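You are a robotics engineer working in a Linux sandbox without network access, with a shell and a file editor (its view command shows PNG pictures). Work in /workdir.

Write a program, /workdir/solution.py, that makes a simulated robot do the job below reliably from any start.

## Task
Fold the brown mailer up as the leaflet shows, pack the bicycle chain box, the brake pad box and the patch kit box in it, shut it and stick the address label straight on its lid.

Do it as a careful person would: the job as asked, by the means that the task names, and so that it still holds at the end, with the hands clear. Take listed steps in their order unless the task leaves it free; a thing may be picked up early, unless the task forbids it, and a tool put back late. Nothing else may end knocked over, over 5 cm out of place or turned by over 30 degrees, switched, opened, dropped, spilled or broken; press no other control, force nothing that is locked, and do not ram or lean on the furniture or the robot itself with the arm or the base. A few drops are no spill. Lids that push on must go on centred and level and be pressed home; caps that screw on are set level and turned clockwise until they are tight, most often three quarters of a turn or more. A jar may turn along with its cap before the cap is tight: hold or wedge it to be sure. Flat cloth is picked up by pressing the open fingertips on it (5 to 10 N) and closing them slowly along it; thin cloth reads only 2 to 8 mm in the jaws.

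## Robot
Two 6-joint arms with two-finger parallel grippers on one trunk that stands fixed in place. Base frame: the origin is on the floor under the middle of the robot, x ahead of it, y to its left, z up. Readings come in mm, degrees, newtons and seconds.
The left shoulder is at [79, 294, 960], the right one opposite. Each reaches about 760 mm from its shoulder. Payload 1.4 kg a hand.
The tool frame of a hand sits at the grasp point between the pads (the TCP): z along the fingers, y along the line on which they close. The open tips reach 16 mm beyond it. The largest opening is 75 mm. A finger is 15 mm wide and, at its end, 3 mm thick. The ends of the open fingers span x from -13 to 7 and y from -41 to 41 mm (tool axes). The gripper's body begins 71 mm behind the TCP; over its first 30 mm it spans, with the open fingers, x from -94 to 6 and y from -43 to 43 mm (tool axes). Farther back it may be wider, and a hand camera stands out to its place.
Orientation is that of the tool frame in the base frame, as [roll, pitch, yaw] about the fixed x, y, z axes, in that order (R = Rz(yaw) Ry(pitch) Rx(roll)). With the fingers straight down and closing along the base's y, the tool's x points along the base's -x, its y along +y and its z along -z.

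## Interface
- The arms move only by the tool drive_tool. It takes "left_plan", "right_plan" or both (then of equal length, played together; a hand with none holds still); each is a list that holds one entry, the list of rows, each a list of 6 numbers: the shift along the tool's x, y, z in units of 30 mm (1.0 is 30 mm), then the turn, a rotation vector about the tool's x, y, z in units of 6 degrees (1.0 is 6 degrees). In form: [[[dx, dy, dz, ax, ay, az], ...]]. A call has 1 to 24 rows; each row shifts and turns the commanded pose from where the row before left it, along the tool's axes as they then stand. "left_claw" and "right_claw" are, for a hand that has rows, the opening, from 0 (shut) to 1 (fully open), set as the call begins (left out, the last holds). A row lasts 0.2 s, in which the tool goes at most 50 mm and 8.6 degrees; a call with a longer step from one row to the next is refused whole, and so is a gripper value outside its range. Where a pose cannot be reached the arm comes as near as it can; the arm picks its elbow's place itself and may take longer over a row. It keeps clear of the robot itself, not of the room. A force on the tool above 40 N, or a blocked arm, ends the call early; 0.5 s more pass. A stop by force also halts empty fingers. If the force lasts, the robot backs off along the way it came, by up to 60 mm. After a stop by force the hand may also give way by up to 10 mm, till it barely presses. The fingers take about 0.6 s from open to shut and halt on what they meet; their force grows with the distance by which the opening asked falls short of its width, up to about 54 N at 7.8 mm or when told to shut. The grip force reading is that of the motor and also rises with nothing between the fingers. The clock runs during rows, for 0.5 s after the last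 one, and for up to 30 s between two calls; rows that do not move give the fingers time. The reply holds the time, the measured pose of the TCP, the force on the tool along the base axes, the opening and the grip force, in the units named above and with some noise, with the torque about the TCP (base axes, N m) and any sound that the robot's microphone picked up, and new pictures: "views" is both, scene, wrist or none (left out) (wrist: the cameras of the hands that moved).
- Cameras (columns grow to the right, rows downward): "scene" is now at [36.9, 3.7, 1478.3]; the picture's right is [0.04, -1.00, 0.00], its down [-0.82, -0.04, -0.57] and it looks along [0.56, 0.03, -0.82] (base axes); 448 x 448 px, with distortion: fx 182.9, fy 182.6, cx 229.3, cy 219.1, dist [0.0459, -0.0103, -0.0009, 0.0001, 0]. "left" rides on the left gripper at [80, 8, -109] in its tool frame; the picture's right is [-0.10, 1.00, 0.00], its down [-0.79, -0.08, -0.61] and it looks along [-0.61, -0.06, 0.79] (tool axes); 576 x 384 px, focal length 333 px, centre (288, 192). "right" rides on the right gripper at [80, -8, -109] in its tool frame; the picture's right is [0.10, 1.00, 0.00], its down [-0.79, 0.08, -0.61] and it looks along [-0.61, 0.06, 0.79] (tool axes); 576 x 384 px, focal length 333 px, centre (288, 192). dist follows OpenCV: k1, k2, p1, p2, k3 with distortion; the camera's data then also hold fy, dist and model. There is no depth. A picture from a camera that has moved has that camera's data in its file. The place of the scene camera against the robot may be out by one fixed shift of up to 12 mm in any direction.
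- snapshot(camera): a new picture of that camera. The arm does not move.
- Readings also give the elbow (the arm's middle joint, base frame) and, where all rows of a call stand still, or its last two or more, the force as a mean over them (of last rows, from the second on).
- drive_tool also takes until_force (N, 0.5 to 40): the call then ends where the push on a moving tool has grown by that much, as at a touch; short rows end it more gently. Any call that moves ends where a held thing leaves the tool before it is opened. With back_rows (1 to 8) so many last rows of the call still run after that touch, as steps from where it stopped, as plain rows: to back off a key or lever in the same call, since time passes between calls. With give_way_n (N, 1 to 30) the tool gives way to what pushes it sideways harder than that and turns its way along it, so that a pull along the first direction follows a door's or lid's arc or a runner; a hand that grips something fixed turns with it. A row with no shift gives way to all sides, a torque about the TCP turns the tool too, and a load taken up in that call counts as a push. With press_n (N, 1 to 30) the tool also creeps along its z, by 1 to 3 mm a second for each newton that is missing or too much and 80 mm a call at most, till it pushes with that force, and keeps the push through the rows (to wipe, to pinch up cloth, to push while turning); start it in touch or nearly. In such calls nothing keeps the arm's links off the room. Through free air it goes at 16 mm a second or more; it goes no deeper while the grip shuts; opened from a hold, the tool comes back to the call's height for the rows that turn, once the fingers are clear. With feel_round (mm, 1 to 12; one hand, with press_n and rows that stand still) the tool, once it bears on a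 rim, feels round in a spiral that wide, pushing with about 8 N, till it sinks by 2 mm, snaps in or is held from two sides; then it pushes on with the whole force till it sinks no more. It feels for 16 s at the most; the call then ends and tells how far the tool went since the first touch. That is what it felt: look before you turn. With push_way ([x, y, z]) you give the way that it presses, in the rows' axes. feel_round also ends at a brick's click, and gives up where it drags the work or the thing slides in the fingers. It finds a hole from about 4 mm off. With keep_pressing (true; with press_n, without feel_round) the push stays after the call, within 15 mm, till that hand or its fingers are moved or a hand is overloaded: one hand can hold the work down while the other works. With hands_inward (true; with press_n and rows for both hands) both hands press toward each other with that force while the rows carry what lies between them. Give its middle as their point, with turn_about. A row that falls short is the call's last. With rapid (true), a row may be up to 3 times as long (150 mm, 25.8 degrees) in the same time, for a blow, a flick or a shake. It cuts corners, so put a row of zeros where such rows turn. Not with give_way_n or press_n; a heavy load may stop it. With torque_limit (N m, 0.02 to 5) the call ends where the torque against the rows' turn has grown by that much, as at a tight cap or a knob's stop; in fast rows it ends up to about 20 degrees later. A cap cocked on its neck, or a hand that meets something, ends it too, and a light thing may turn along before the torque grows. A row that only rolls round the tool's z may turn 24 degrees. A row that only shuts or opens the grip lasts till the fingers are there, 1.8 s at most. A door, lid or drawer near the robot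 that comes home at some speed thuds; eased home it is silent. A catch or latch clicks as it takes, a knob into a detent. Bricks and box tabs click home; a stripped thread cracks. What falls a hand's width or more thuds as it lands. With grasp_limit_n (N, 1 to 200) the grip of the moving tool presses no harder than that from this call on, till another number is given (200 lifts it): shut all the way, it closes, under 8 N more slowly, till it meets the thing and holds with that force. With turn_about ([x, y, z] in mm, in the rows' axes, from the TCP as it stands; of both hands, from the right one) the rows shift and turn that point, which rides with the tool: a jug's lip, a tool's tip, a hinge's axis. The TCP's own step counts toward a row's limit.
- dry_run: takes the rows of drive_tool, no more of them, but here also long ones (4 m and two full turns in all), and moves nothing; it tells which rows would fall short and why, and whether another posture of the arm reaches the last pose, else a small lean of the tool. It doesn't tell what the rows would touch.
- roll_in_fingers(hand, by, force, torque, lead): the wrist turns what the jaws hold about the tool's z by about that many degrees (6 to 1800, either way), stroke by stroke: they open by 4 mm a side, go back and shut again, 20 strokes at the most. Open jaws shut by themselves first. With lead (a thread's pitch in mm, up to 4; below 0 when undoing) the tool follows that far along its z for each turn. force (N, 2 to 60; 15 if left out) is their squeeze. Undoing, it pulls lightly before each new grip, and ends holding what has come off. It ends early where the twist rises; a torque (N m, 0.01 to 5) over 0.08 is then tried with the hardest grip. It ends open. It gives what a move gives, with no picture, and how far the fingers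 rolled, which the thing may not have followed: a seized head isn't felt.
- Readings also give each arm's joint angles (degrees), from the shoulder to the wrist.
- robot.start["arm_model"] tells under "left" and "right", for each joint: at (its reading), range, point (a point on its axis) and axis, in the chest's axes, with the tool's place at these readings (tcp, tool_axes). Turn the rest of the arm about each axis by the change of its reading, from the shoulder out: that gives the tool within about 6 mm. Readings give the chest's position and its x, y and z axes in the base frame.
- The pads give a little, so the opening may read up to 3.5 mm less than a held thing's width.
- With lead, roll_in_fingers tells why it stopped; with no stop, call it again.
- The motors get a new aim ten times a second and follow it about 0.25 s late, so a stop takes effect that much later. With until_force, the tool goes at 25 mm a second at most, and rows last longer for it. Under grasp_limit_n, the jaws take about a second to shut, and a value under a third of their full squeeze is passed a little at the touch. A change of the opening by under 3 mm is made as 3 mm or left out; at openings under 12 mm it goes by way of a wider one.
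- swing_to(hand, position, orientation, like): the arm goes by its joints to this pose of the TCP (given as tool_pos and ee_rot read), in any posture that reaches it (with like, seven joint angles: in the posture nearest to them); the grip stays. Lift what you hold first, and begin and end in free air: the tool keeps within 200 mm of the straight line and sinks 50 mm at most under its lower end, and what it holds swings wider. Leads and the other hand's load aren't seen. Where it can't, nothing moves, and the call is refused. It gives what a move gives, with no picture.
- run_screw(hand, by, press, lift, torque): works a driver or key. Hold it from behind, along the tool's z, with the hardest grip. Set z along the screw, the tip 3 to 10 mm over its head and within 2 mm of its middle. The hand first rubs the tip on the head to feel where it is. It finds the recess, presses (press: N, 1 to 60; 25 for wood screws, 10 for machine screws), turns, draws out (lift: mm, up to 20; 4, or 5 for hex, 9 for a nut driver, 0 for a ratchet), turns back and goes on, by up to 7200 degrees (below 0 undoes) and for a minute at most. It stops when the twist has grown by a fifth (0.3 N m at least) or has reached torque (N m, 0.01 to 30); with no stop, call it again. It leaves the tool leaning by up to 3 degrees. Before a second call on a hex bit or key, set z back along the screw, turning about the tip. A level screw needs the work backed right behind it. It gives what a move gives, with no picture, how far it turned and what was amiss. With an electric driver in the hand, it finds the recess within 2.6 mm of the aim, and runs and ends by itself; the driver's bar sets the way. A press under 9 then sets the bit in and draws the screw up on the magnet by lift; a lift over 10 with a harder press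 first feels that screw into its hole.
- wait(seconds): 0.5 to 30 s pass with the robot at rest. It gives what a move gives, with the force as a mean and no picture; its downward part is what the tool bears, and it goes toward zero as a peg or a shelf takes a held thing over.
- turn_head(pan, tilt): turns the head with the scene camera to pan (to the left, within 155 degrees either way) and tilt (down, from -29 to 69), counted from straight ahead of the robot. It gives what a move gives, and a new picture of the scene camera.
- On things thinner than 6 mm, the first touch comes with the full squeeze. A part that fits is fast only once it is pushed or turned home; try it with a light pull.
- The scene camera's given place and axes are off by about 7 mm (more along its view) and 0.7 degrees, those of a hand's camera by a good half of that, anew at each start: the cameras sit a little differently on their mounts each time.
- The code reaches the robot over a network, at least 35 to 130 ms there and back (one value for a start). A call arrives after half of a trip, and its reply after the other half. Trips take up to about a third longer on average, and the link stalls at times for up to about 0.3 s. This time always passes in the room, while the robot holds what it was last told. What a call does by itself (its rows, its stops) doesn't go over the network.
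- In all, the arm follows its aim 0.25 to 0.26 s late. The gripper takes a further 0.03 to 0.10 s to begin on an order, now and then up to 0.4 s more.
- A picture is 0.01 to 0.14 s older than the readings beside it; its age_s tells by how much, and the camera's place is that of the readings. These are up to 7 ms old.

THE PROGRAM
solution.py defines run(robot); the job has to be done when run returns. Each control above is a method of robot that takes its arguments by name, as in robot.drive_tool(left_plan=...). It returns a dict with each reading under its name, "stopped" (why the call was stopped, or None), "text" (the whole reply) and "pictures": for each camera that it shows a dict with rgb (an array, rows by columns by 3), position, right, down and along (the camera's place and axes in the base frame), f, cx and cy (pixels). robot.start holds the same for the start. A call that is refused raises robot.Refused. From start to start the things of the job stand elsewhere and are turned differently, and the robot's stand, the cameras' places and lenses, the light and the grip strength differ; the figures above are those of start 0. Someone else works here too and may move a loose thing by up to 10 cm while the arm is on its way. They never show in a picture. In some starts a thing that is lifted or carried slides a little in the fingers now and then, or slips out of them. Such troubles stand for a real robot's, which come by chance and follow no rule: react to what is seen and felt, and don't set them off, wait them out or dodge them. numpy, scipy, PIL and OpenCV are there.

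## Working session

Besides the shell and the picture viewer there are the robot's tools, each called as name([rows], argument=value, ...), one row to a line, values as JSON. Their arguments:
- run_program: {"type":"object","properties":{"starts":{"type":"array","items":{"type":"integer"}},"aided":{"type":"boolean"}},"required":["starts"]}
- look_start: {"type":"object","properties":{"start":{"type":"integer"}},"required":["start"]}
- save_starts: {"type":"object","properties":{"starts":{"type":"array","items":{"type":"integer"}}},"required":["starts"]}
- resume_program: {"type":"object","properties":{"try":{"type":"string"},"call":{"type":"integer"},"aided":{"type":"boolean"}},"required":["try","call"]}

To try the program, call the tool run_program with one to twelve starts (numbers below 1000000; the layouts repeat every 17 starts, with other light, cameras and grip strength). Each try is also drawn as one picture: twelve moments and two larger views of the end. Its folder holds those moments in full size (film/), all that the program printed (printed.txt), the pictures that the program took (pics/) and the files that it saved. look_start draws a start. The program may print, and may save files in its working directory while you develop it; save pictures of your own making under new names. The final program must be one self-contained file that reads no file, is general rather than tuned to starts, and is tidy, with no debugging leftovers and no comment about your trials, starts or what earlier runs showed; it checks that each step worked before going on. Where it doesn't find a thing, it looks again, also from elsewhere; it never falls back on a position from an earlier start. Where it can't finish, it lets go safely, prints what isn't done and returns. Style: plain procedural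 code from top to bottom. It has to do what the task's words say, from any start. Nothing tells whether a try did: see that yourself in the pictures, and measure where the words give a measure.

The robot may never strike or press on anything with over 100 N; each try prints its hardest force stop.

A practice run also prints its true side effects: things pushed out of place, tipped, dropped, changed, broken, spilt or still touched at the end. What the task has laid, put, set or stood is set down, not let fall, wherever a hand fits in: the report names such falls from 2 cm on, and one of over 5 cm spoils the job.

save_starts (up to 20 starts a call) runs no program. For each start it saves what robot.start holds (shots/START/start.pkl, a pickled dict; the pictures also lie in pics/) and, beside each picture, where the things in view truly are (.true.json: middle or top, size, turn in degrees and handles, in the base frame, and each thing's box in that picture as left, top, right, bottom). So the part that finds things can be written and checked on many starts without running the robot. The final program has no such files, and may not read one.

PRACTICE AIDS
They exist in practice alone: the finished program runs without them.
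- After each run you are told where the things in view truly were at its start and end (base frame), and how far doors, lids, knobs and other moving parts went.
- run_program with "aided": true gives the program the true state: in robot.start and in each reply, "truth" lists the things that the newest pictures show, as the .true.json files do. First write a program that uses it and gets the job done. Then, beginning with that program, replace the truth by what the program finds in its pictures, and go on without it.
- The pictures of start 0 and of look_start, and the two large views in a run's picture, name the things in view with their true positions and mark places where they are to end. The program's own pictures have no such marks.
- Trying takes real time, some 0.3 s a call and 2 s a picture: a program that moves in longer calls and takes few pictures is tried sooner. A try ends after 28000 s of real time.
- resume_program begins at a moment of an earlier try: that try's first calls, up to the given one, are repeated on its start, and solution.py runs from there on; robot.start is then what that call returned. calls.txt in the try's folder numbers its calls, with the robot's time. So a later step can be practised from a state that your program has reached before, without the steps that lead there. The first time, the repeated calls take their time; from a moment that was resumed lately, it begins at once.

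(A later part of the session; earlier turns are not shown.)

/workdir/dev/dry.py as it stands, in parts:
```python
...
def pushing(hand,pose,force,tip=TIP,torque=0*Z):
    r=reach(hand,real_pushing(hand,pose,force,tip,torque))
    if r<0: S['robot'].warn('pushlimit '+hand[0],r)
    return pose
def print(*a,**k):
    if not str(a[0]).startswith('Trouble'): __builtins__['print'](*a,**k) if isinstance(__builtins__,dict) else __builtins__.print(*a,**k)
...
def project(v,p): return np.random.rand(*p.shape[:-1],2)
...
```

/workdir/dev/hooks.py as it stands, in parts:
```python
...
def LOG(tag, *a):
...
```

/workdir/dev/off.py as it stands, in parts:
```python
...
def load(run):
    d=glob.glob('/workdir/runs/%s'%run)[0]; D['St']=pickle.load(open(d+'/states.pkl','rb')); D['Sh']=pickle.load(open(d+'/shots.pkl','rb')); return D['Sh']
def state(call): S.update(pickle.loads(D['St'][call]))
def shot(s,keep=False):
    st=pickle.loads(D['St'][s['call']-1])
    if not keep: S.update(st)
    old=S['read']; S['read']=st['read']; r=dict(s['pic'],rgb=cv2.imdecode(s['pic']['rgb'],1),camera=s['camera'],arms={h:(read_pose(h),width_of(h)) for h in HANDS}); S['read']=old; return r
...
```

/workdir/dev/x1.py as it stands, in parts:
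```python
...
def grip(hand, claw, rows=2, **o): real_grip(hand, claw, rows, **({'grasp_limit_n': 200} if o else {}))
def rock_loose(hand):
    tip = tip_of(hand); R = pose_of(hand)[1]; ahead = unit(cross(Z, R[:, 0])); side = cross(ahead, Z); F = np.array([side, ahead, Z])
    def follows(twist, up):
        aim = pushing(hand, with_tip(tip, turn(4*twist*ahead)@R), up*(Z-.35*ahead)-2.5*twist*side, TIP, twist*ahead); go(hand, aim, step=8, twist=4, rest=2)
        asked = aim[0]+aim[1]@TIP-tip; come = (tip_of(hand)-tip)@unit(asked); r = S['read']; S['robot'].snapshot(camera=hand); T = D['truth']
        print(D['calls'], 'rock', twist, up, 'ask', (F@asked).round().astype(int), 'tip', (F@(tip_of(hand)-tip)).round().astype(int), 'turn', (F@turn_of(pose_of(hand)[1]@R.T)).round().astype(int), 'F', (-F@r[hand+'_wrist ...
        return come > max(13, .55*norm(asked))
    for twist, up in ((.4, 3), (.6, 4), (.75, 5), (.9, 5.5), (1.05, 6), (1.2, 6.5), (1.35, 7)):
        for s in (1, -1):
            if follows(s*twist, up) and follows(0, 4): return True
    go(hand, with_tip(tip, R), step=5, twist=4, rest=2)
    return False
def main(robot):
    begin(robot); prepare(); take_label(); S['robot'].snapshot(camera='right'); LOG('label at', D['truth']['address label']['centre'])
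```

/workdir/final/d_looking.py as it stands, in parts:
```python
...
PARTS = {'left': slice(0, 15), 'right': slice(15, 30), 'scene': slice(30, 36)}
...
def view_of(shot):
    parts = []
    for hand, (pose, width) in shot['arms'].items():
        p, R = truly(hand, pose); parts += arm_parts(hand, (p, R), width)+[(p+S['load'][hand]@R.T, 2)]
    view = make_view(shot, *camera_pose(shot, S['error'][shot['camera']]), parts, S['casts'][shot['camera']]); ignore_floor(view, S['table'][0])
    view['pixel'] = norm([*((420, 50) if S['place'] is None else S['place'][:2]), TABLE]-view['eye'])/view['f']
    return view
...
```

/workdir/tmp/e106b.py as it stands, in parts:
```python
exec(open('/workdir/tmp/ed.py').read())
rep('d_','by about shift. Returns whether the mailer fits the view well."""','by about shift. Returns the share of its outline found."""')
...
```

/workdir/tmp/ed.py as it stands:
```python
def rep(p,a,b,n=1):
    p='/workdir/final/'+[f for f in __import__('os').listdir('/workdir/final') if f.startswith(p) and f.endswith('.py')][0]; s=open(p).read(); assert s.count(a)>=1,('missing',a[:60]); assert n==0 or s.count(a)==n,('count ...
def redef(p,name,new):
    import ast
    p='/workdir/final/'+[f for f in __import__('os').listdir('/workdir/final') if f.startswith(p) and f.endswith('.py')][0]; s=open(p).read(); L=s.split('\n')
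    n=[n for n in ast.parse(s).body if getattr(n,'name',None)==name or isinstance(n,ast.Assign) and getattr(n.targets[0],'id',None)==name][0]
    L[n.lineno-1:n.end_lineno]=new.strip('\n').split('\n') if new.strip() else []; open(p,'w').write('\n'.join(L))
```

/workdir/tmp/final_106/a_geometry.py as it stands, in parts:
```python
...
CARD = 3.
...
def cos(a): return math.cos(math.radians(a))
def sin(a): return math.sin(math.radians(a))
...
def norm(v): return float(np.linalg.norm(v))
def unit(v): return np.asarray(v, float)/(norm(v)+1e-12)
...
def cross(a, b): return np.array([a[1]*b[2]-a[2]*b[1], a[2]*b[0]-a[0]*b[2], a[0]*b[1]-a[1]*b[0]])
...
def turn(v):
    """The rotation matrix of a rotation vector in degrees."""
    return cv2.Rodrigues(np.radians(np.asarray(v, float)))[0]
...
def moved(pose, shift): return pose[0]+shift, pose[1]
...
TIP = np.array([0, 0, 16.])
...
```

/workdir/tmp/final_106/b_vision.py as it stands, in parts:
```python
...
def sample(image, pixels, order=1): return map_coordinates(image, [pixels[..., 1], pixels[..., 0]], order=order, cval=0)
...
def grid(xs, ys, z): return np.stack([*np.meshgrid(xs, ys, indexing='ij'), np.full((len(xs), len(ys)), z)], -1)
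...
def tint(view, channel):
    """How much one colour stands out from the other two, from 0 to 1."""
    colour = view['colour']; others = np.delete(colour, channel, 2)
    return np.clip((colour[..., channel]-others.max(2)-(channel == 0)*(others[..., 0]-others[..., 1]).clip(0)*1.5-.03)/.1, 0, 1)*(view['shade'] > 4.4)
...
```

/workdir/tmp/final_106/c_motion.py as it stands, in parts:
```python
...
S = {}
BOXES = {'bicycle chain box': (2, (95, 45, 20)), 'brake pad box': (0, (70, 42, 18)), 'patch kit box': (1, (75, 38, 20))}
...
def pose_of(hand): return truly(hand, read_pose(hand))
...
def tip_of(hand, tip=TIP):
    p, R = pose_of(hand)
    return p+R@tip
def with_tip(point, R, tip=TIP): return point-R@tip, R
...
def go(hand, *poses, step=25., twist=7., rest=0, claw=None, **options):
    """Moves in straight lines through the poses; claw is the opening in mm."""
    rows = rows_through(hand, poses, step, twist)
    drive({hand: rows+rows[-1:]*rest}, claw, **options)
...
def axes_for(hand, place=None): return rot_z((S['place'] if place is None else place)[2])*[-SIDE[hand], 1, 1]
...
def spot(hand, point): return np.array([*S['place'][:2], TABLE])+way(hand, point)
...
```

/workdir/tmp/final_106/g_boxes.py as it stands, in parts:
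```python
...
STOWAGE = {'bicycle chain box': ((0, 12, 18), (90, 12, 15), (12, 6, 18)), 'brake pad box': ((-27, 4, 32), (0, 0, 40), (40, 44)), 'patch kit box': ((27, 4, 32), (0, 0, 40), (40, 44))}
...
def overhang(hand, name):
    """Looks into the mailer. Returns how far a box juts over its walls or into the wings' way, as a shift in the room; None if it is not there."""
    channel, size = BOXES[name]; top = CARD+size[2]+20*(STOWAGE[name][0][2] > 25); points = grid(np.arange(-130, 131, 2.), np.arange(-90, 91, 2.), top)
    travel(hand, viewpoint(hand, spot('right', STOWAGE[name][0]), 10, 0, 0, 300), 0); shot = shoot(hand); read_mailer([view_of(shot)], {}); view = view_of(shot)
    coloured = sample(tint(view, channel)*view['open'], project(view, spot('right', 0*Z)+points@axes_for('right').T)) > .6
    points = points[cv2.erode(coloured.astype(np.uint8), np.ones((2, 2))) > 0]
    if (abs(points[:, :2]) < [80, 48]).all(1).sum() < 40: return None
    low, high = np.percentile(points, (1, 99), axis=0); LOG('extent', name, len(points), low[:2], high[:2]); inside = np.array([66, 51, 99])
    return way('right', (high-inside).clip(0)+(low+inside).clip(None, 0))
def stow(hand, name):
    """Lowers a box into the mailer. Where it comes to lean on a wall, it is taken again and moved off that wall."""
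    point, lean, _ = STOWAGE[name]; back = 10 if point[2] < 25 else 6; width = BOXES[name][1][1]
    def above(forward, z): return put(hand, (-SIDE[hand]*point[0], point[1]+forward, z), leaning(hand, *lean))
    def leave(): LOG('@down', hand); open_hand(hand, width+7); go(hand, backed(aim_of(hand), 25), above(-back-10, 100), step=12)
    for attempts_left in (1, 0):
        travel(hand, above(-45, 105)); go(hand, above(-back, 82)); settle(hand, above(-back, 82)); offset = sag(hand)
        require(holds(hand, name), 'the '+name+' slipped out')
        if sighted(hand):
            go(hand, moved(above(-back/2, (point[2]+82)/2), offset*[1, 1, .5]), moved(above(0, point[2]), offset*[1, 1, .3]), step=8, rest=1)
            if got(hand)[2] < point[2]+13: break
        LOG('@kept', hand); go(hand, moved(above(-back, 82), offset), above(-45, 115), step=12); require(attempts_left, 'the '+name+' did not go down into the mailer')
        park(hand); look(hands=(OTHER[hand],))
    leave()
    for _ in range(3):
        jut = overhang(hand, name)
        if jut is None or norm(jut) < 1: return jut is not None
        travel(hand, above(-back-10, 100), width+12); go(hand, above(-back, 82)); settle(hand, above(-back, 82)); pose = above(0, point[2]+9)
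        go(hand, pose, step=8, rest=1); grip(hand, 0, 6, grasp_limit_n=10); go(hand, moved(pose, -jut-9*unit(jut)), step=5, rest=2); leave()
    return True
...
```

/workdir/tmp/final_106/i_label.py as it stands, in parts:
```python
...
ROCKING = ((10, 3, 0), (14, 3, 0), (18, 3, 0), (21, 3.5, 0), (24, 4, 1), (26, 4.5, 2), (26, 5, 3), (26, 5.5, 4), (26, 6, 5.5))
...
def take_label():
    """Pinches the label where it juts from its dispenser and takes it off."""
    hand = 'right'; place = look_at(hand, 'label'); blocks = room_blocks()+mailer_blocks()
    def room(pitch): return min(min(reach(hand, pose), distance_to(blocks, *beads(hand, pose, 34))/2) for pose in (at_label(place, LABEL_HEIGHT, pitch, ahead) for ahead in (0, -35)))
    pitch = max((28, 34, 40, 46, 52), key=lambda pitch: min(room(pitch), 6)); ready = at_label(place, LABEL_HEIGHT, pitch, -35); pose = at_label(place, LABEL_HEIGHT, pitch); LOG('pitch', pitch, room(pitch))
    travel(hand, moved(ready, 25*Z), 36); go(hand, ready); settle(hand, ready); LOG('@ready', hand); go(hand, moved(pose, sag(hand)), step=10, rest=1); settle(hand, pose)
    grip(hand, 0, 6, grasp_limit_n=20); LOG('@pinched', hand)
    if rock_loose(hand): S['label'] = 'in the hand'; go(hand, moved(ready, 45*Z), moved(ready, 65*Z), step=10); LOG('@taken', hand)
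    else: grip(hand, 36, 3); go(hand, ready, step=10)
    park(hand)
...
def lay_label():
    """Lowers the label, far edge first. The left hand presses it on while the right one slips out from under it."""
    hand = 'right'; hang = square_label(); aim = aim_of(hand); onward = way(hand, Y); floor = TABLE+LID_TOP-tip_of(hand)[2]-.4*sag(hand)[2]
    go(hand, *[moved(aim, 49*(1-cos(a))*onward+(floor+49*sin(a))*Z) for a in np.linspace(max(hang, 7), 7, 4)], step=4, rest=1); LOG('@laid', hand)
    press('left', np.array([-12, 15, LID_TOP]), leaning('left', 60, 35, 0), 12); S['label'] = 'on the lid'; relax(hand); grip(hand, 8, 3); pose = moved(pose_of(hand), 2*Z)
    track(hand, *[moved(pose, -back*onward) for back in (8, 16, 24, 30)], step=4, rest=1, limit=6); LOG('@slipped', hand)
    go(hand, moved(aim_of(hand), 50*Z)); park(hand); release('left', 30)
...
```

```bash
cd /workdir; cat final/b_vision.py | sed -n 1,75p; cat tmp/v.py; SC=.7 python3 tmp/v.py 106_start720 713 763
```

```text
#: Pictures. A view is a picture with the camera's true pose ('R', 'eye') and the maps made from it
CAMERA_MOUNT = {hand: (np.array([80, 8*SIDE[hand], -110.]), Rotation.from_matrix([[-.0975*SIDE[hand], -.7869, -.6093], [.9952, -.0771*SIDE[hand], -.0596*SIDE[hand]], [0, -.6122, .7907]]).as_matrix()) for hand in HANDS}
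def project(view, points):
    """Pixel coordinates of points in the room."""
    local = (points-view['eye'])@view['R']; xy = local[..., :2]/np.maximum(local[..., 2:], 5.)
    if 'dist' in view:
        k1, k2, p1, p2, k3 = view['dist']; x = xy[..., 0]; y = xy[..., 1]; r2 = np.minimum(x*x+y*y, 4); gain = 1+r2*(k1+r2*(k2+r2*k3))
        xy = np.stack([x*gain+2*p1*x*y+p2*(r2+2*x*x), y*gain+p1*(r2+2*y*y)+2*p2*x*y], -1)
    return xy*[view['f'], view.get('fy', view['f'])]+[view['cx']-.5, view['cy']-.5]
def nudged(view, change):
    """The view with its camera turned about its own axes and shifted."""
    return dict(view, R=view['R']@turn(change[:3]), eye=view['eye']+change[3:])
def sample(image, pixels, order=1): return map_coordinates(image, [pixels[..., 1], pixels[..., 0]], order=order, cval=0)
def paint(image, pixels, value): cv2.fillPoly(image, [np.rint(np.clip(pixels, -4000, 4000)*16).astype(np.int32)], value, cv2.LINE_8, 4)
def hull(pixels): return cv2.convexHull(pixels.astype(np.float32))[:, 0]
def make_view(picture, R, eye, parts, casts):
    """Adds the camera's pose, a mask of what the arms leave free, and maps of brownness and shade to a picture.

    casts gathers how brown grey things have looked to this camera."""
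    view = dict(picture, R=R, eye=eye); rgb = cv2.GaussianBlur(picture['rgb'].astype(np.float32), (0, 0), .6); total = rgb.sum(2)+30
    free = np.ones(total.shape, np.float32); corners = np.array([(x, y, 0) for x in (-1, 1) for y in (-1, 1)])@R.T
    for points, radius in parts:
        ahead = points[(points-eye)@R[:, 2] > 20+radius]
        if len(ahead): paint(free, hull(project(view, (ahead[:, None]+corners*(radius+2.5)).reshape(-1, 3))), 0)
    red, green, blue = rgb.transpose(2, 0, 1); red = np.maximum(red, (red > 245)*(1.55*green-.55*blue))
    brown = (red-blue-2*np.maximum(red-2*green+blue-.06*total, 0))/np.minimum(total, 450); grey = brown[(free > 0) & (total > 230) & (abs(brown) < .08)]
    if len(grey) > 500: casts.append(np.percentile(grey, 40))
    brown -= np.percentile(casts or [0], 40); card = np.clip((brown-.065)/.035, -1, 1); dark = (total < 150) & (cv2.dilate(card, np.ones((7, 7))) < 1)
    view.update(colour=rgb/total[..., None], open=free, free=free*~dark, brown=brown, card=card*free*~dark, shade=np.log(total))
    return view
def ignore_floor(view, front):
    """What is dim and lies beyond the table's front edge does not count as card, however brown it is."""
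    rows, columns = np.indices(view['card'].shape); normal = cross(Y, [front, 0, TABLE]-view['eye'])@view['R']
    beyond = (columns-view['cx'])*normal[0]+(rows-view['cy'])*normal[1]+view['f']*normal[2] > 0; lit = view['shade'][(view['card'] > .9) & ~beyond]
    if len(lit): view['card'][beyond & (view['shade'] < np.percentile(lit, 75)-.45) & (view['card'] > 0)] = 0
def edge_samples(spacing=7.):
    """Points along the panels' edges: the panel's number, the point, the edge's direction and its outward normal."""
    rows = []
    for number, outline in enumerate(OUTLINES):
        for a, b in zip(outline, np.roll(outline, -1, 0)):
            length = norm(b-a); along = unit(b-a)
            if length > 10: rows += [(number, *(a+s*along), *along, *cross(along, Z)) for s in np.linspace(3, length-3, max(2, int(length/spacing)))]
    rows = np.array(rows)
    return rows[:, 0].astype(int), rows[:, 1:4], rows[:, 4:7], rows[:, 7:]
def flat_map():
    """The number of the panel at each mm of the flat blank."""
    numbers = np.full((520, 520), -1, np.int32)
    for number, outline in enumerate(OUTLINES): paint(numbers, outline[:, :2]+260, number)
    return numbers
EDGE_PANEL, EDGE_POINT, EDGE_ALONG, EDGE_OUT = edge_samples()
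FLAT_MAP = flat_map()
def cast(poses, eye, targets):
    """The first panel (or -1) on the ray to each target, and the share of the way at which it lies."""
    R, t = poses; origin = np.einsum('pij,pi->pj', R, eye-t)[:, None]; rays = (targets-eye)@R
    share = -origin[..., 2]/(rays[..., 2]+1e-9); cell = np.clip(origin[..., :2]+share[..., None]*rays[..., :2]+260.5, 0, 519).astype(int)
    share = np.where((FLAT_MAP[cell[..., 1], cell[..., 0]] == np.arange(len(R))[:, None]) & (share > 0), share, np.inf)
    return np.where(np.isfinite(share.min(0)), share.argmin(0), -1), share.min(0)
def carried(poses, panels, points): return np.einsum('nij,nj->ni', poses[0][panels], points)+poses[1][panels]
def visible_edges(view, poses):
    """The edge samples that the camera sees: panel, flat point, pixel, normal in the picture, and whether the card ends there."""
    R = poses[0][EDGE_PANEL]; points = carried(poses, EDGE_PANEL, EDGE_POINT); rays = points-view['eye']; far = np.linalg.norm(rays, axis=1)
    outward = np.einsum('nij,nj->ni', R, EDGE_OUT); across = np.cross(np.einsum('nij,nj->ni', R, EDGE_ALONG), rays); sideways = np.linalg.norm(across, axis=1)
    across *= (np.sign((across*outward).sum(1))/(sideways+1e-9))[:, None]
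    seen = (cast(poses, view['eye'], points-outward)[1] > 1-6/far) & (sideways > .3*far) & (rays@view['R'][:, 2] > 40)
    beyond, share = cast(poses, view['eye'], points+across*(2+2*far/view['f'])[:, None]); ends = beyond < 0
    seen &= ends | (abs((poses[0][beyond, :, 2]*R[:, :, 2]).sum(1)) < .85) | (abs(share-1)*far > 15)
    flat = EDGE_POINT+np.outer(ends*np.sign((across*R[:, :, 2]).sum(1)), Z*CARD/2); points = carried(poses, EDGE_PANEL, flat)
    pixels = project(view, points); along = project(view, points+np.einsum('nij,nj->ni', R, EDGE_ALONG))-pixels; normals = along[:, ::-1]*[1, -1]
    normals *= (np.sign((normals*(project(view, points+across)-pixels)).sum(1))/(np.linalg.norm(normals, axis=1)+1e-9))[:, None]
    seen &= (sample(view['free'], pixels+3*normals, 0) > 0) & (sample(view['free'], pixels-3*normals, 0) > 0)
    return EDGE_PANEL[seen], flat[seen], pixels[seen], normals[seen], ends[seen]
def edge_strength(view, pixels, normals, ends, span):
    """How strong an edge is at each offset along the normals: the card's end by colour, a fold by shade."""
    offsets = np.arange(-span-3, span+3.1, .5); line = pixels[:, None]+normals[:, None]*offsets[:, None]
    brown = np.clip(sample(view['brown'], line), -.02, .26); shade = sample(view['shade'], line); free = sample(view['free'], line, 0)
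exec(open('/workdir/dev/off.py').read())
Sh=load(sys.argv[1]); a,b=int(sys.argv[2]),int(sys.argv[3]); sel=[s for s in Sh if a<=s['call']<=b]
if len(sys.argv)>4: sel=[s for s in sel if s['call'] in map(int,sys.argv[4].split(','))]
ims=[]
for s in sel:
    im=cv2.imdecode(s['pic']['rgb'],1)[...,::-1]
    im=np.ascontiguousarray(im[::-1,::-1] if s['camera']!='scene' else cv2.resize(im[110:302,80:368],None,fx=2,fy=2)); cv2.putText(im,'%d %s'%(s['call'],s['camera'][0]),(5,20),0,.7,(0,0,255),2); ims.append(im)
print([s['call'] for s in sel]); sheet(ims,3,float(__import__('os').environ.get('SC',.8)))
[718, 731, 744, 757, 760, 762]
```

View /workdir/tmp/a.png

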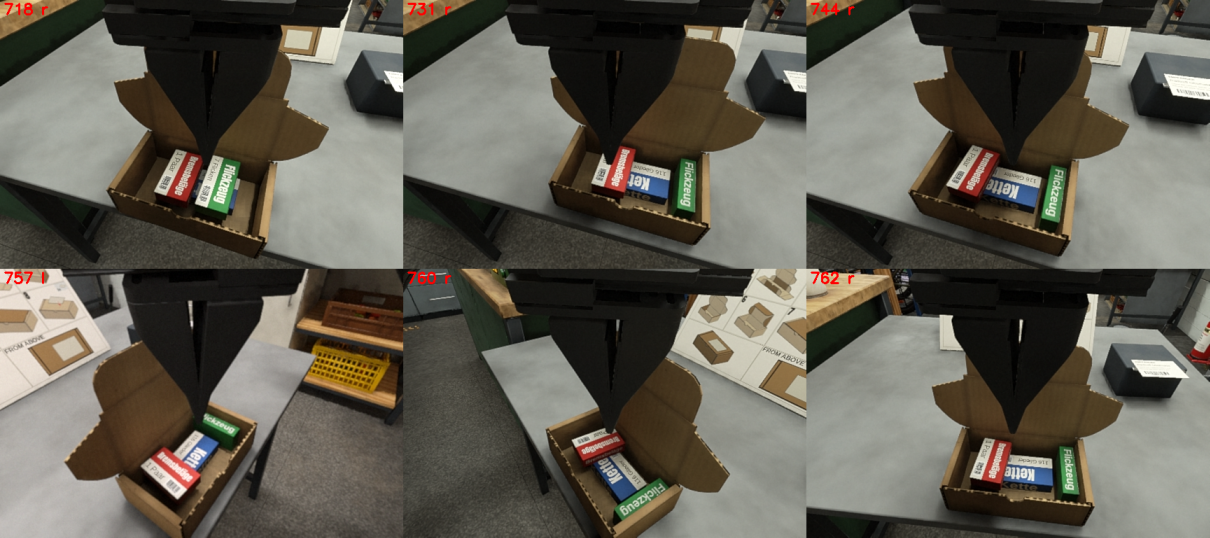

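```bash
cd /workdir; grep -h extent runs/106_*/out.txt | cut -c1-100 | awk '{$1="";print}' | sort | head -50; cat tmp/ed.py; cat dev/hooks.py | head -70
```

```text
 extent bicycle chain box 173 [-4.6 12. ] [50. 38.]
 extent bicycle chain box 253 [-46. 10.] [44. 34.]
 extent bicycle chain box 323 [-42. 10.] [48. 34.]
 extent bicycle chain box 356 [-48. 8.] [44. 34.9]
 extent bicycle chain box 364 [-42. -10.] [50. 14.]
 extent bicycle chain box 374 [-44. -8.] [48. 18.]
 extent bicycle chain box 385 [-38. -12.] [54. 16.]
 extent bicycle chain box 387 [-46. -8.] [46. 18.]
 extent bicycle chain box 388 [-42. -10.] [50. 18.]
 extent bicycle chain box 389 [-44. -6.] [48. 20.]
 extent bicycle chain box 401 [-46. -8.] [44. 20.]
 extent brake pad box 162 [-26. -30.] [-4. 18.8]
 extent brake pad box 189 [-42.2 -28. ] [-6. 28.2]
 extent brake pad box 193 [-26. -28.] [-2. 38.2]
 extent brake pad box 196 [-32.1 -32. ] [-5.9 28. ]
 extent brake pad box 200 [-30. -32.] [-6. 28.]
 extent brake pad box 202 [-28. -36.] [-6. 28.]
 extent brake pad box 208 [-26. -32.] [-4. 37.9]
 extent brake pad box 218 [-28. -34.] [-6. 32.]
 extent brake pad box 223 [-26. -34.] [-4. 32.]
 extent brake pad box 224 [-28. -38.] [-4. 32.]
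 extent brake pad box 258 [-38.9 -32. ] [-4. 40.]
 extent patch kit box 110 [ 8. -31.5] [29.8 29.8]
 extent patch kit box 111 [ 10. -26.] [28. 46.]
 extent patch kit box 121 [-127.6 -90. ] [36. 41.6]
 extent patch kit box 122 [ 10. -28.] [30. 43.6]
 extent patch kit box 152 [ 8. -26.] [30. 47.]
 extent patch kit box 157 [ 60. -28.9] [78. 42.]
 extent patch kit box 184 [ 38. -34.] [60.3 42.3]
 extent patch kit box 190 [ 24. -32.] [44. 40.]
 extent patch kit box 190 [ 26. -32.2] [46. 48.]
 extent patch kit box 190 [-106.2 -74.2] [28. 38.]
 extent patch kit box 202 [-122. -78.] [62. 48.]
 extent patch kit box 210 [ 56. -31.8] [78. 42.]
 extent patch kit box 214 [-126. -76.] [46. 46.]
 extent patch kit box 328 [ 48. -34.] [76. 44.]
 extent patch kit box 89 [ 7.8 -30.2] [26. 24.2]
 extent patch kit box 99 [ 6. -28.] [26. 42.]
def rep(p,a,b,n=1):
    p='/workdir/final/'+[f for f in __import__('os').listdir('/workdir/final') if f.startswith(p) and f.endswith('.py')][0]; s=open(p).read(); assert s.count(a)>=1,('missing',a[:60]); assert n==0 or s.count(a)==n,('count',s.count(a),a[:60]); open(p,'w').write(s.replace(a,b))
def redef(p,name,new):
    import ast
    p='/workdir/final/'+[f for f in __import__('os').listdir('/workdir/final') if f.startswith(p) and f.endswith('.py')][0]; s=open(p).read(); L=s.split('\n')
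    n=[n for n in ast.parse(s).body if getattr(n,'name',None)==name or isinstance(n,ast.Assign) and getattr(n.targets[0],'id',None)==name][0]
    L[n.lineno-1:n.end_lineno]=new.strip('\n').split('\n') if new.strip() else []; open(p,'w').write('\n'.join(L))
import pickle, traceback, time, sys
np.set_printoptions(precision=1, suppress=True, linewidth=250)
D = dict(out=None, known={}, truth={}, calls=0, states={}, shots=[], base=0)
KEY = {'front': 'fw', 'back': 'bw', 'lid': 'l', 'tuck': 'tf'}
for _h in HANDS: KEY.update({_h+' '+n: _h[0]+k for n, k in (('front ear', 'fe'), ('back ear', 'be'), ('wing', 'lw'), ('outer', 'ow'), ('top', 'wt'), ('inner', 'iw'))})
def fmt(v):
    if isinstance(v, (float, np.floating)): return '%.2f' % v if abs(v) < 1 else '%.1f' % v
    if isinstance(v, list): return '['+' '.join(map(fmt, v))+']'
    return ' '.join(str(v).split())
def true_place(name='brown mailer'):
    t = D['truth'].get(name); return None if t is None else np.array([*t['centre'][:2], t['yaw']])
def true_angles(): return ' '.join('%s%s%d' % (k, '=' if k in D['fresh'] else '~', round(D['known'][k])) for k in KEY.values() if abs(D['known'].get(k, 0)) > 3)
def LOG(tag, *a):
    extra = ''
    if tag == 'route' and a[2] > 5 or tag in ('mount', 'things'): return
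    if tag == 'errors': a = (a[0], a[1][:6], a[2][:6])
    if tag == 'route': a = (a[0], [int(i) for i in a[1]], a[2])
    if tag in ('look', 'sight', 'found') and D['known']:
        off = {k: S['angles'][n]-D['known'][k] for n, k in KEY.items() if k in D['fresh']}; e = S['place']-true_place(); e[2] = wrap(e[2])
        extra = 'at %s err %s %s' % (S['place'].round(), e, ' '.join('%s%+d' % (k, v) for k, v in off.items() if abs(v) > 4))+(' | '+true_angles() if tag == 'look' else '')
        if S['angles']['floor'] > 1: extra += ' tilt %.0f' % S['angles']['floor']
    elif tag == 'look' : extra = 'at %s ' % S['place'].round()+' '.join('%s=%d' % (k, S['angles'][n]) for n, k in KEY.items() if abs(S['angles'][n]) > 3)
    if tag == 'look at' and D['known'] and a[1] is not None:
        t = true_place('address label' if a[0] == 'label' else a[0])
        if t is not None: e = a[1]-t; e[2] = wrap(e[2], 180); extra = 'err %s' % e
    if tag.startswith('@'):
        hand = a[0]; a = (hand[0], got(hand, *[x for x in a[1:2] if isinstance(x, np.ndarray)]).round(), (-np.array(S['read'][hand+'_wrist_force'])@axes_for(hand)).round(), 'w%.0f' % width_of(hand))+tuple(x for x in a[1:] if not isinstance(x, np.ndarray))
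        if D['known'] and not tag.startswith('@@'):
            old = dict(D['known']); S['robot'].snapshot(camera=hand); t = D['truth']['brown mailer']
            extra = ' '.join('%s=%d' % (k, round(v)) for k, v in D['known'].items() if abs(v-old.get(k, 0)) > 1.5)+' B%s t%d' % ((true_place()-S['place']+D.get('gauge', 0)).round().astype(int), t['tilt'])
    if tag == 'look' and D['known']: D['gauge'] = S['place']-true_place()
    print(D['base']+D['calls'], tag, *map(fmt, a), extra, file=D['out'], flush=True)
    if D.get('strict'):
        if tag == 'TROUBLE' or tag == 'STEP' and a[0] == D.get('step') and a[0][:4] not in ('movi', 'pack'): raise KeyError('strict')
        if tag == 'STEP': D['step'] = a[0]
class Recorder:
    def __init__(s, robot): s.r = robot; s.start = robot.start; s.Refused = robot.Refused
    def __getattr__(s, n):
        def g(**k):
            D['states'][D['base']+D['calls']] = keep = pickle.dumps({k: v for k, v in S.items() if k != 'robot'})
            r = getattr(s.r, n)(**k); D['calls'] += 1; T = r.get('truth')
            if n == 'dry_run': return r
            if n == 'snapshot':
                if T:
                    now = {''.join(w[0] for w in t['name'].split()[2:]): t['now'] for t in T if 'now' in t and t['name'].startswith('brown')}
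                    D['fresh'] = set(now) | D.get('fresh', set()); D['known'].update(now); D['truth'].update({t['name']: t for t in T})
                pic = dict(r['pictures'][k['camera']]); pic['rgb'] = cv2.imencode('.webp', pic['rgb'], [cv2.IMWRITE_WEBP_QUALITY, 101])[1]
                D['shots'].append(dict(call=D['base']+D['calls'], camera=k['camera'], pic=pic, known=dict(D['known']), truth=T, by=[f.name for f in traceback.extract_stack()[-5:-1]]))
            else:
                if not {'travel', 'park'} & {f.name for f in traceback.extract_stack()}: D['fresh'] = set()
                for l in r['text'].split('\n'):
                    if any(w in l for w in ('short', 'click', 'thud', 'topped', 'sound')): print(D['base']+D['calls'], '!!', l[-90:], file=D['out'], flush=True)
            return r
        return g
def again(robot, run, call):
    S.update(pickle.loads(pickle.load(open('/workdir/runs/%s/states.pkl' % run, 'rb'))[call])); S['robot'] = robot; D['base'] = call; S.setdefault('casts', {k: [] for k in PARTS})
    if 'time' in robot.start: S['read'] = robot.start
job = globals().get('run')
def run(robot):
    D['out'] = open('out.txt', 'w'); t0 = time.time(); c0 = time.process_time()
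    try: globals().get('main', job)(Recorder(robot))
    except Exception: print('CRASH', [(f.name, f.lineno) for f in traceback.extract_tb(sys.exc_info()[2])[-5:]], repr(sys.exc_info()[1])[:200], file=D['out'])
    finally:
        D['states'][D['base']+D['calls']] = pickle.dumps({k: v for k, v in S.items() if k != 'robot'})
        print('END calls', D['calls'], 'sim', S['read']['time'], 'real %d cpu %d' % (time.time()-t0, time.process_time()-c0), file=D['out'], flush=True)
        pickle.dump(D['states'], open('states.pkl', 'wb')); pickle.dump(D['shots'], open('shots.pkl', 'wb'))
def resume(robot, points):
    best = None
    for run, call in points:
        st = pickle.loads(pickle.load(open('/workdir/runs/%s/states.pkl' % run, 'rb'))[call]); d = norm(np.array(st['read']['right_tool_pos'])-robot.start['right_tool_pos'])+norm(np.array(st['read']['left_tool_pos'])-robot.start['left_tool_pos'])+abs(st['read']['time']-robot.start['time']) if 'right_tool_pos' in robot.start else abs(st['read']['time']-robot.start.get('time', 0))
```

```bash
cd /workdir; grep -n "^def \|^[A-Z_]* = " final/a_geometry.py final/b_vision.py final/d_looking.py | cut -c1-150; cat dry_all.sh
```

```text
final/a_geometry.py:19:DOWN = np.diag([-1., 1, -1])
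final/a_geometry.py:20:TABLE = 750.
final/a_geometry.py:21:CARD = 3.
final/a_geometry.py:22:HANDS = ('left', 'right')
final/a_geometry.py:23:SIDE = {'left': 1, 'right': -1}
final/a_geometry.py:24:OTHER = {'left': 'right', 'right': 'left'}
final/a_geometry.py:25:def cos(a): return math.cos(math.radians(a))
final/a_geometry.py:26:def sin(a): return math.sin(math.radians(a))
final/a_geometry.py:27:def atan(y, x): return math.degrees(math.atan2(y, x))
final/a_geometry.py:28:def norm(v): return float(np.linalg.norm(v))
final/a_geometry.py:29:def unit(v): return np.asarray(v, float)/(norm(v)+1e-12)
final/a_geometry.py:30:def wrap(a, period=360): return (a+period/2) % period-period/2
final/a_geometry.py:31:def cross(a, b): return np.array([a[1]*b[2]-a[2]*b[1], a[2]*b[0]-a[0]*b[2], a[0]*b[1]-a[1]*b[0]])
final/a_geometry.py:32:def rot_x(a): return np.array([[1, 0, 0], [0, cos(a), -sin(a)], [0, sin(a), cos(a)]])
final/a_geometry.py:33:def rot_y(a): return np.array([[cos(a), 0, sin(a)], [0, 1, 0], [-sin(a), 0, cos(a)]])
final/a_geometry.py:34:def rot_z(a): return np.array([[cos(a), -sin(a), 0], [sin(a), cos(a), 0], [0, 0, 1]])
final/a_geometry.py:35:def turn(v):
final/a_geometry.py:38:def turn_of(R): return Rotation.from_matrix(R).as_rotvec(degrees=True)
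final/a_geometry.py:39:def between(a, b, share): return a[0]+(b[0]-a[0])*share, a[1]@turn(turn_of(a[1].T@b[1])*share)
final/a_geometry.py:40:def moved(pose, shift): return pose[0]+shift, pose[1]
final/a_geometry.py:41:def backed(pose, distance):
final/a_geometry.py:45:JOINT_POINTS = np.array([[60, 300, 919], [80, 300, 960], [80, 300, 1224], [20, 300, 1469], [20, 300, 1543], [20, 300, 1543.]])
final/a_geometry.py:46:JOINT_LOW = np.array([-148, -88, 2, -88, 2, -118.])
final/a_geometry.py:47:JOINT_HIGH = np.array([173, 118, 175, 88, 178, 118.])
final/a_geometry.py:48:JOINT_STIFFNESS = np.array([80, 80, 80, 10.5, 10.5, 10.5])
final/a_geometry.py:49:JOINT_STICTION = np.array([.2, .3, .2, .3, .3, .3])
final/a_geometry.py:50:TIP = np.array([0, 0, 16.])
final/a_geometry.py:51:def chain(hand, q):
final/a_geometry.py:58:def forward(hand, q): return chain(hand, q)[0]
final/a_geometry.py:59:def solve(hand, pose):
final/a_geometry.py:69:def inverse(hand, pose): return solve(hand, pose)[0]
final/a_geometry.py:70:def finger_points():
final/a_geometry.py:76:FINGER = finger_points()
final/a_geometry.py:77:PALM = np.array([(x, y, z) for x in np.linspace(-95, 8, 6) for y in np.linspace(-43, 43, 5) for z in (-62, -90)])
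final/a_geometry.py:78:def arm_parts(hand, pose, width):
final/a_geometry.py:88:def mirrored(outline): return [(-x, y) for x, y in outline[::-1]]
final/a_geometry.py:89:def symmetric(half): return half+mirrored(half)
final/a_geometry.py:90:def panel_table():
final/a_geometry.py:96:PANELS = panel_table()
final/a_geometry.py:97:NAMES = list(PANELS)
final/a_geometry.py:98:OUTLINES = [np.array([(x, y, 0.) for x, y in panel[3]]) for panel in PANELS.values()]
final/a_geometry.py:99:def panel_poses(place, angles):
final/b_vision.py:2:CAMERA_MOUNT = {hand: (np.array([80, 8*SIDE[hand], -110.]), Rotation.from_matrix([[-.0975*SIDE[hand], -.7869, -.6093], [.9952, -.0
final/b_vision.py:3:def project(view, points):
final/b_vision.py:10:def nudged(view, change):
final/b_vision.py:13:def sample(image, pixels, order=1): return map_coordinates(image, [pixels[..., 1], pixels[..., 0]], order=order, cval=0)
final/b_vision.py:14:def paint(image, pixels, value): cv2.fillPoly(image, [np.rint(np.clip(pixels, -4000, 4000)*16).astype(np.int32)], value, cv2.LINE
final/b_vision.py:15:def hull(pixels): return cv2.convexHull(pixels.astype(np.float32))[:, 0]
final/b_vision.py:16:def make_view(picture, R, eye, parts, casts):
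final/b_vision.py:31:def ignore_floor(view, front):
final/b_vision.py:36:def edge_samples(spacing=7.):
final/b_vision.py:45:def flat_map():
final/b_vision.py:51:FLAT_MAP = flat_map()
final/b_vision.py:52:def cast(poses, eye, targets):
final/b_vision.py:58:def carried(poses, panels, points): return np.einsum('nij,nj->ni', poses[0][panels], points)+poses[1][panels]
final/b_vision.py:59:def visible_edges(view, poses):
final/b_vision.py:72:def edge_strength(view, pixels, normals, ends, span):
final/b_vision.py:79:def silhouette(view, poses):
final/b_vision.py:83:def likeness(views, place, angles, folds=True):
final/b_vision.py:92:def search_place(views, place, angles, steps):
final/b_vision.py:101:def search_angles(views, place, angles, expected, names, offsets):
final/b_vision.py:109:def fit_mailer(views, start, mean, covariance, spans):
final/b_vision.py:134:def tip_corners(width): return np.array([[7.3, s*(width/2+2.2), 10.] for s in (-1, 1)])
final/b_vision.py:135:def find_tips(picture, hand, width):
final/b_vision.py:147:def grid(xs, ys, z): return np.stack([*np.meshgrid(xs, ys, indexing='ij'), np.full((len(xs), len(ys)), z)], -1)
final/b_vision.py:148:def table_edges(view):
final/b_vision.py:156:def tint(view, channel):
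final/b_vision.py:160:def rectangle(size, count=10):
final/b_vision.py:164:def fit_block(view, guess, size, base, contrast, known=False):
final/b_vision.py:176:def peaks_of(values, points, width):
final/b_vision.py:183:def best_of(fits): return max(fits, key=lambda fit: fit[1], default=(None, 0))
final/b_vision.py:184:def box_contrast(view, channel):
final/b_vision.py:191:def spot_box(view, channel, size, points):
final/b_vision.py:195:def spot_label(view, size, points):
final/d_looking.py:2:PARTS = {'left': slice(0, 15), 'right': slice(15, 30), 'scene': slice(30, 36)}
final/d_looking.py:3:PLACE = slice(36, 39)
final/d_looking.py:4:HAND_DOUBT = [.6, .8, .8, 2.5, 2.5, 2.5, .4, .4, .4, 5, 5, 6, 5, 4, 3]
final/d_looking.py:5:WALL_STATES = [(outer, top, inner) for outer in (0, 15, 30, 45, 60, 75) for top, inner in ((0, 0), (25, 5), (54, 6), (60, 35), (6
final/d_looking.py:6:LID_STATES = [(0, 48), (20, 50), (38, 50), (42, 66), (52, 52), (52, 66), (66, 104), (78, 100), (90, 90)]
final/d_looking.py:7:def forget_errors():
final/d_looking.py:10:def begin(robot):
final/d_looking.py:16:def camera_pose(shot, error):
final/d_looking.py:21:def shoot(camera):
final/d_looking.py:24:def view_of(shot):
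final/d_looking.py:31:def observe(views, place, angles, place_doubt, angle_doubt, spans=(9, 6, 4, 3), least=.6):
final/d_looking.py:47:def loose_creases():
final/d_looking.py:52:def doubts(fold, tilt=0.): return {**dict.fromkeys(NAMES, 0.), **dict.fromkeys(loose_creases(), fold), 'floor': tilt}
final/d_looking.py:53:def search_table(view):
final/d_looking.py:59:def find_mailer():
final/d_looking.py:69:def viewpoint(hand, target, yaw, pitch, roll, distance):
final/d_looking.py:79:def fit_camera_mount(hand, shots):
final/d_looking.py:87:def calibrate():
final/d_looking.py:106:def begun(name):
final/d_looking.py:112:def search_folds(views, place, angles, expected, names, steps):
final/d_looking.py:121:def read_mailer(views, changed):
final/d_looking.py:133:def sprung(views, hand):
final/d_looking.py:137:def overlook(hand, yaw):
final/d_looking.py:141:def look(expected=None, hands=HANDS):
final/d_looking.py:157:def refine(view, shift=1.):
final/d_looking.py:161:def sighted(hand, shift=1.):
final/d_looking.py:167:def sight(hand, shift=1.): require(sighted(hand, shift), 'the mailer is not where it was seen')
final/d_looking.py:168:def table_grid(z, round_place=None):
final/d_looking.py:172:def spot_thing(name, view, round_place=None):
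final/d_looking.py:175:def nearer_hand(place): return 'left' if place[1] > 40 else 'right'
final/d_looking.py:176:def keep_thing(name, place): S['things'][name] = np.array([place[0], place[1], wrap(place[2]+90, 180)-90])
final/d_looking.py:177:def find_things(names):
final/d_looking.py:191:def look_at(hand, name):
cd /workdir; (python3 dev/dry.py 0,1,2,3,4,5,6,7,8 $1 > tmp/d1.txt &  python3 dev/dry.py 9,10,11,12,13,14,15,16 $1 > tmp/d2.txt; wait) ; cat tmp/d1.txt tmp/d2.txt | sed -E 's/\. / /g; s/\.\]/]/g; s/ +/ /g; s/ pad| kit//g; s/\[ /[/g' | grep -v '^ *$' | cut -c1-450
```

```bash
cd /workdir; ls -d tmp/final_* ; for d in tmp/final_*; do echo $d $(grep -o "(ahead-[0-9]*)" $d/i_label.py) $(grep -o "[0-9]*\*(1-cos(a))" $d/i_label.py); done; cat dev/off.py
```

```text
tmp/final_086
tmp/final_101
tmp/final_101b
tmp/final_102
tmp/final_103
tmp/final_104
tmp/final_105
tmp/final_105a
tmp/final_106
tmp/final_086 (ahead-17) 47*(1-cos(a))
tmp/final_101 (ahead-17) 47*(1-cos(a))
tmp/final_101b (ahead-17) 47*(1-cos(a))
tmp/final_102 (ahead-17) 47*(1-cos(a))
tmp/final_103 (ahead-17) 47*(1-cos(a))
tmp/final_104 (ahead-17) 47*(1-cos(a))
tmp/final_105 (ahead-17) 47*(1-cos(a))
tmp/final_105a (ahead-17) 47*(1-cos(a))
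tmp/final_106 (ahead-19) 49*(1-cos(a))
import glob,sys
for f in sorted(glob.glob('/workdir/final/[a-z]_*.py'))+['/workdir/dev/hooks.py']: exec(compile(open(f).read(),f,'exec'))
D['out']=sys.stdout; S['casts']={k:[] for k in PARTS}
def load(run):
    d=glob.glob('/workdir/runs/%s'%run)[0]; D['St']=pickle.load(open(d+'/states.pkl','rb')); D['Sh']=pickle.load(open(d+'/shots.pkl','rb')); return D['Sh']
def state(call): S.update(pickle.loads(D['St'][call]))
def shot(s,keep=False):
    st=pickle.loads(D['St'][s['call']-1])
    if not keep: S.update(st)
    old=S['read']; S['read']=st['read']; r=dict(s['pic'],rgb=cv2.imdecode(s['pic']['rgb'],1),camera=s['camera'],arms={h:(read_pose(h),width_of(h)) for h in HANDS}); S['read']=old; return r
def draw(view,place=None,ang=None,mask=True):
    im=view['rgb'][...,::-1].copy()
    if mask: im[view['free']==0]=im[view['free']==0]//4*3+np.uint8([50,0,0])
    if place is not None:
        _,_,px,n,ends=visible_edges(view,panel_poses(place,ang))
        for p,e in zip(px,ends): cv2.circle(im,tuple(np.rint(p*16).astype(int)),14,(0,255,0) if e else (0,0,255),-1,cv2.LINE_AA,4)
    return im[::-1,::-1] if 'dist' not in view else cv2.resize(im[110:302,80:368],None,fx=2,fy=2)
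def sheet(ims,cols=3,scale=.7):
    ims=list(ims); ims+=[0*ims[0]]*(-len(ims)%cols); cv2.imwrite('/workdir/tmp/a.png',cv2.resize(np.vstack([np.hstack(ims[i:i+cols]) for i in range(0,len(ims),cols)]),None,fx=scale,fy=scale,interpolation=cv2.INTER_AREA))
```

```bash
cd /workdir; cat > tmp/e1.py <<'EOF'
exec(open('/workdir/tmp/ed.py').read())
redef('i_','ROCKING',"ROCKING = ((.4, 3), (.6, 4), (.75, 5), (.9, 5.5), (1.05, 6), (1.2, 6.5), (1.35, 7), (1.5, 7), (1.65, 7.5))")
rep('i_','(ahead-19)','(ahead-16)')
rep('i_','49*(1-cos(a))*onward+(floor+49*sin(a))','46.5*(1-cos(a))*onward+(floor+46.5*sin(a))')
redef('i_','rock_loose','''
def rock_loose(hand):
    """Twists the pinched label from side to side (N m) under a light pull (N), harder each time. Returns whether the hand has come away with it.

    The dispenser may rock along, so the label is free only if it also follows a plain pull."""
    tip = tip_of(hand); R = pose_of(hand)[1]; ahead = unit(cross(Z, R[:, 0])); aside = cross(ahead, Z)
    def follows(twist, pull):
        aim = pushing(hand, with_tip(tip, turn(4*twist*ahead)@R), pull*(Z-.35*ahead)-2.5*twist*aside, TIP, twist*ahead); go(hand, aim, step=8, twist=4, rest=2)
        asked = aim[0]+aim[1]@TIP-tip; come = (tip_of(hand)-tip)@unit(asked); LOG('@@rock', hand, twist, come, norm(asked))
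        return come > max(13, .55*norm(asked))
    for twist, pull in ROCKING:
        for side in (1, -1):
            if follows(side*twist, pull) and follows(0, 4): return True
    go(hand, with_tip(tip, R), step=5, twist=4, rest=2)
    return False
''')
rep('i_',"grip(hand, 0, 6, grasp_limit_n=20); LOG('@pinched', hand)","grip(hand, 0, 6, grasp_limit_n=200); LOG('@pinched', hand)")
rep('g_','''    points = points[cv2.erode(coloured.astype(np.uint8), np.ones((2, 2))) > 0]
    if (abs(points[:, :2]) < [80, 48]).all(1).sum() < 40: return None
    low, high = np.percentile(points, (1, 99), axis=0); LOG('extent', name, len(points), low[:2], high[:2]); inside = np.array([66, 51, 99])
''','''    patches = cv2.connectedComponents(cv2.erode(coloured.astype(np.uint8), np.ones((2, 2))))[1]; within = (patches > 0) & (abs(points[..., :2]) < [80, 48]).all(2)
    if within.sum() < 40: return None
    low, high = np.percentile(points[np.isin(patches, patches[within])], (1, 99), axis=0); LOG('extent', name, within.sum(), low[:2], high[:2]); inside = np.array([66, 51, 99])
''')
rep('g_',"moved(pose, -jut-9*unit(jut))","moved(pose, -min(norm(jut)+9, 30)*unit(jut))")
EOF
python3 tmp/e1.py
cat > tmp/s33.py <<'EOF'
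exec(open('/workdir/dev/off.py').read())
import os
for d in sorted(glob.glob('/workdir/runs/10[3456]_start*')):
    run=os.path.basename(d)
    try: Sh=load(run)
    except Exception as e: continue
    out=[]
    for s in Sh:
        if 'overhang' not in s['by'] or s['by'][-2:]!=['overhang','shoot'] and 'shoot' not in s['by']: continue
        try:
            sh=shot(s); state(s['call']); S.setdefault('casts',{k:[] for k in PARTS})
        except Exception as e: continue
        name=[n for n in BOXES if n not in S['packed']][0]
        channel,size=BOXES[name]; top=CARD+size[2]+20*(STOWAGE[name][0][2]>25); points=grid(np.arange(-130,131,2.),np.arange(-90,91,2.),top)
        view=view_of(sh)
        coloured=sample(tint(view,channel)*view['open'],project(view,spot('right',0*Z)+points@axes_for('right').T))>.6
        patches = cv2.connectedComponents(cv2.erode(coloured.astype(np.uint8), np.ones((2, 2))))[1]; within = (patches > 0) & (abs(points[..., :2]) < [80, 48]).all(2)
        if within.sum()<40: out.append('%s NONE %d'%(name[:2],within.sum())); continue
        lo,hi=np.percentile(points[np.isin(patches, patches[within])], (1, 99), axis=0)
        out.append('%s%d[%d %d|%d %d]%s'%(name[:2],within.sum(),lo[0],hi[0],lo[1],hi[1],'!!' if (hi[:2]>[66,51]).any() or (lo[:2]<[-66,-51]).any() else ''))
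    print(run[:3],run[9:],*out)
EOF
timeout 500 python3 tmp/s33.py
```

```text
Traceback (most recent call last):
  File "/workdir/tmp/s33.py", line 13, in <module>
    name=[n for n in BOXES if n not in S['packed']][0]
         ~~~~~~~~~~~~~~~~~~~~~~~~~~~~~~~~~~~~~~~~~~^^^
IndexError: list index out of range
```

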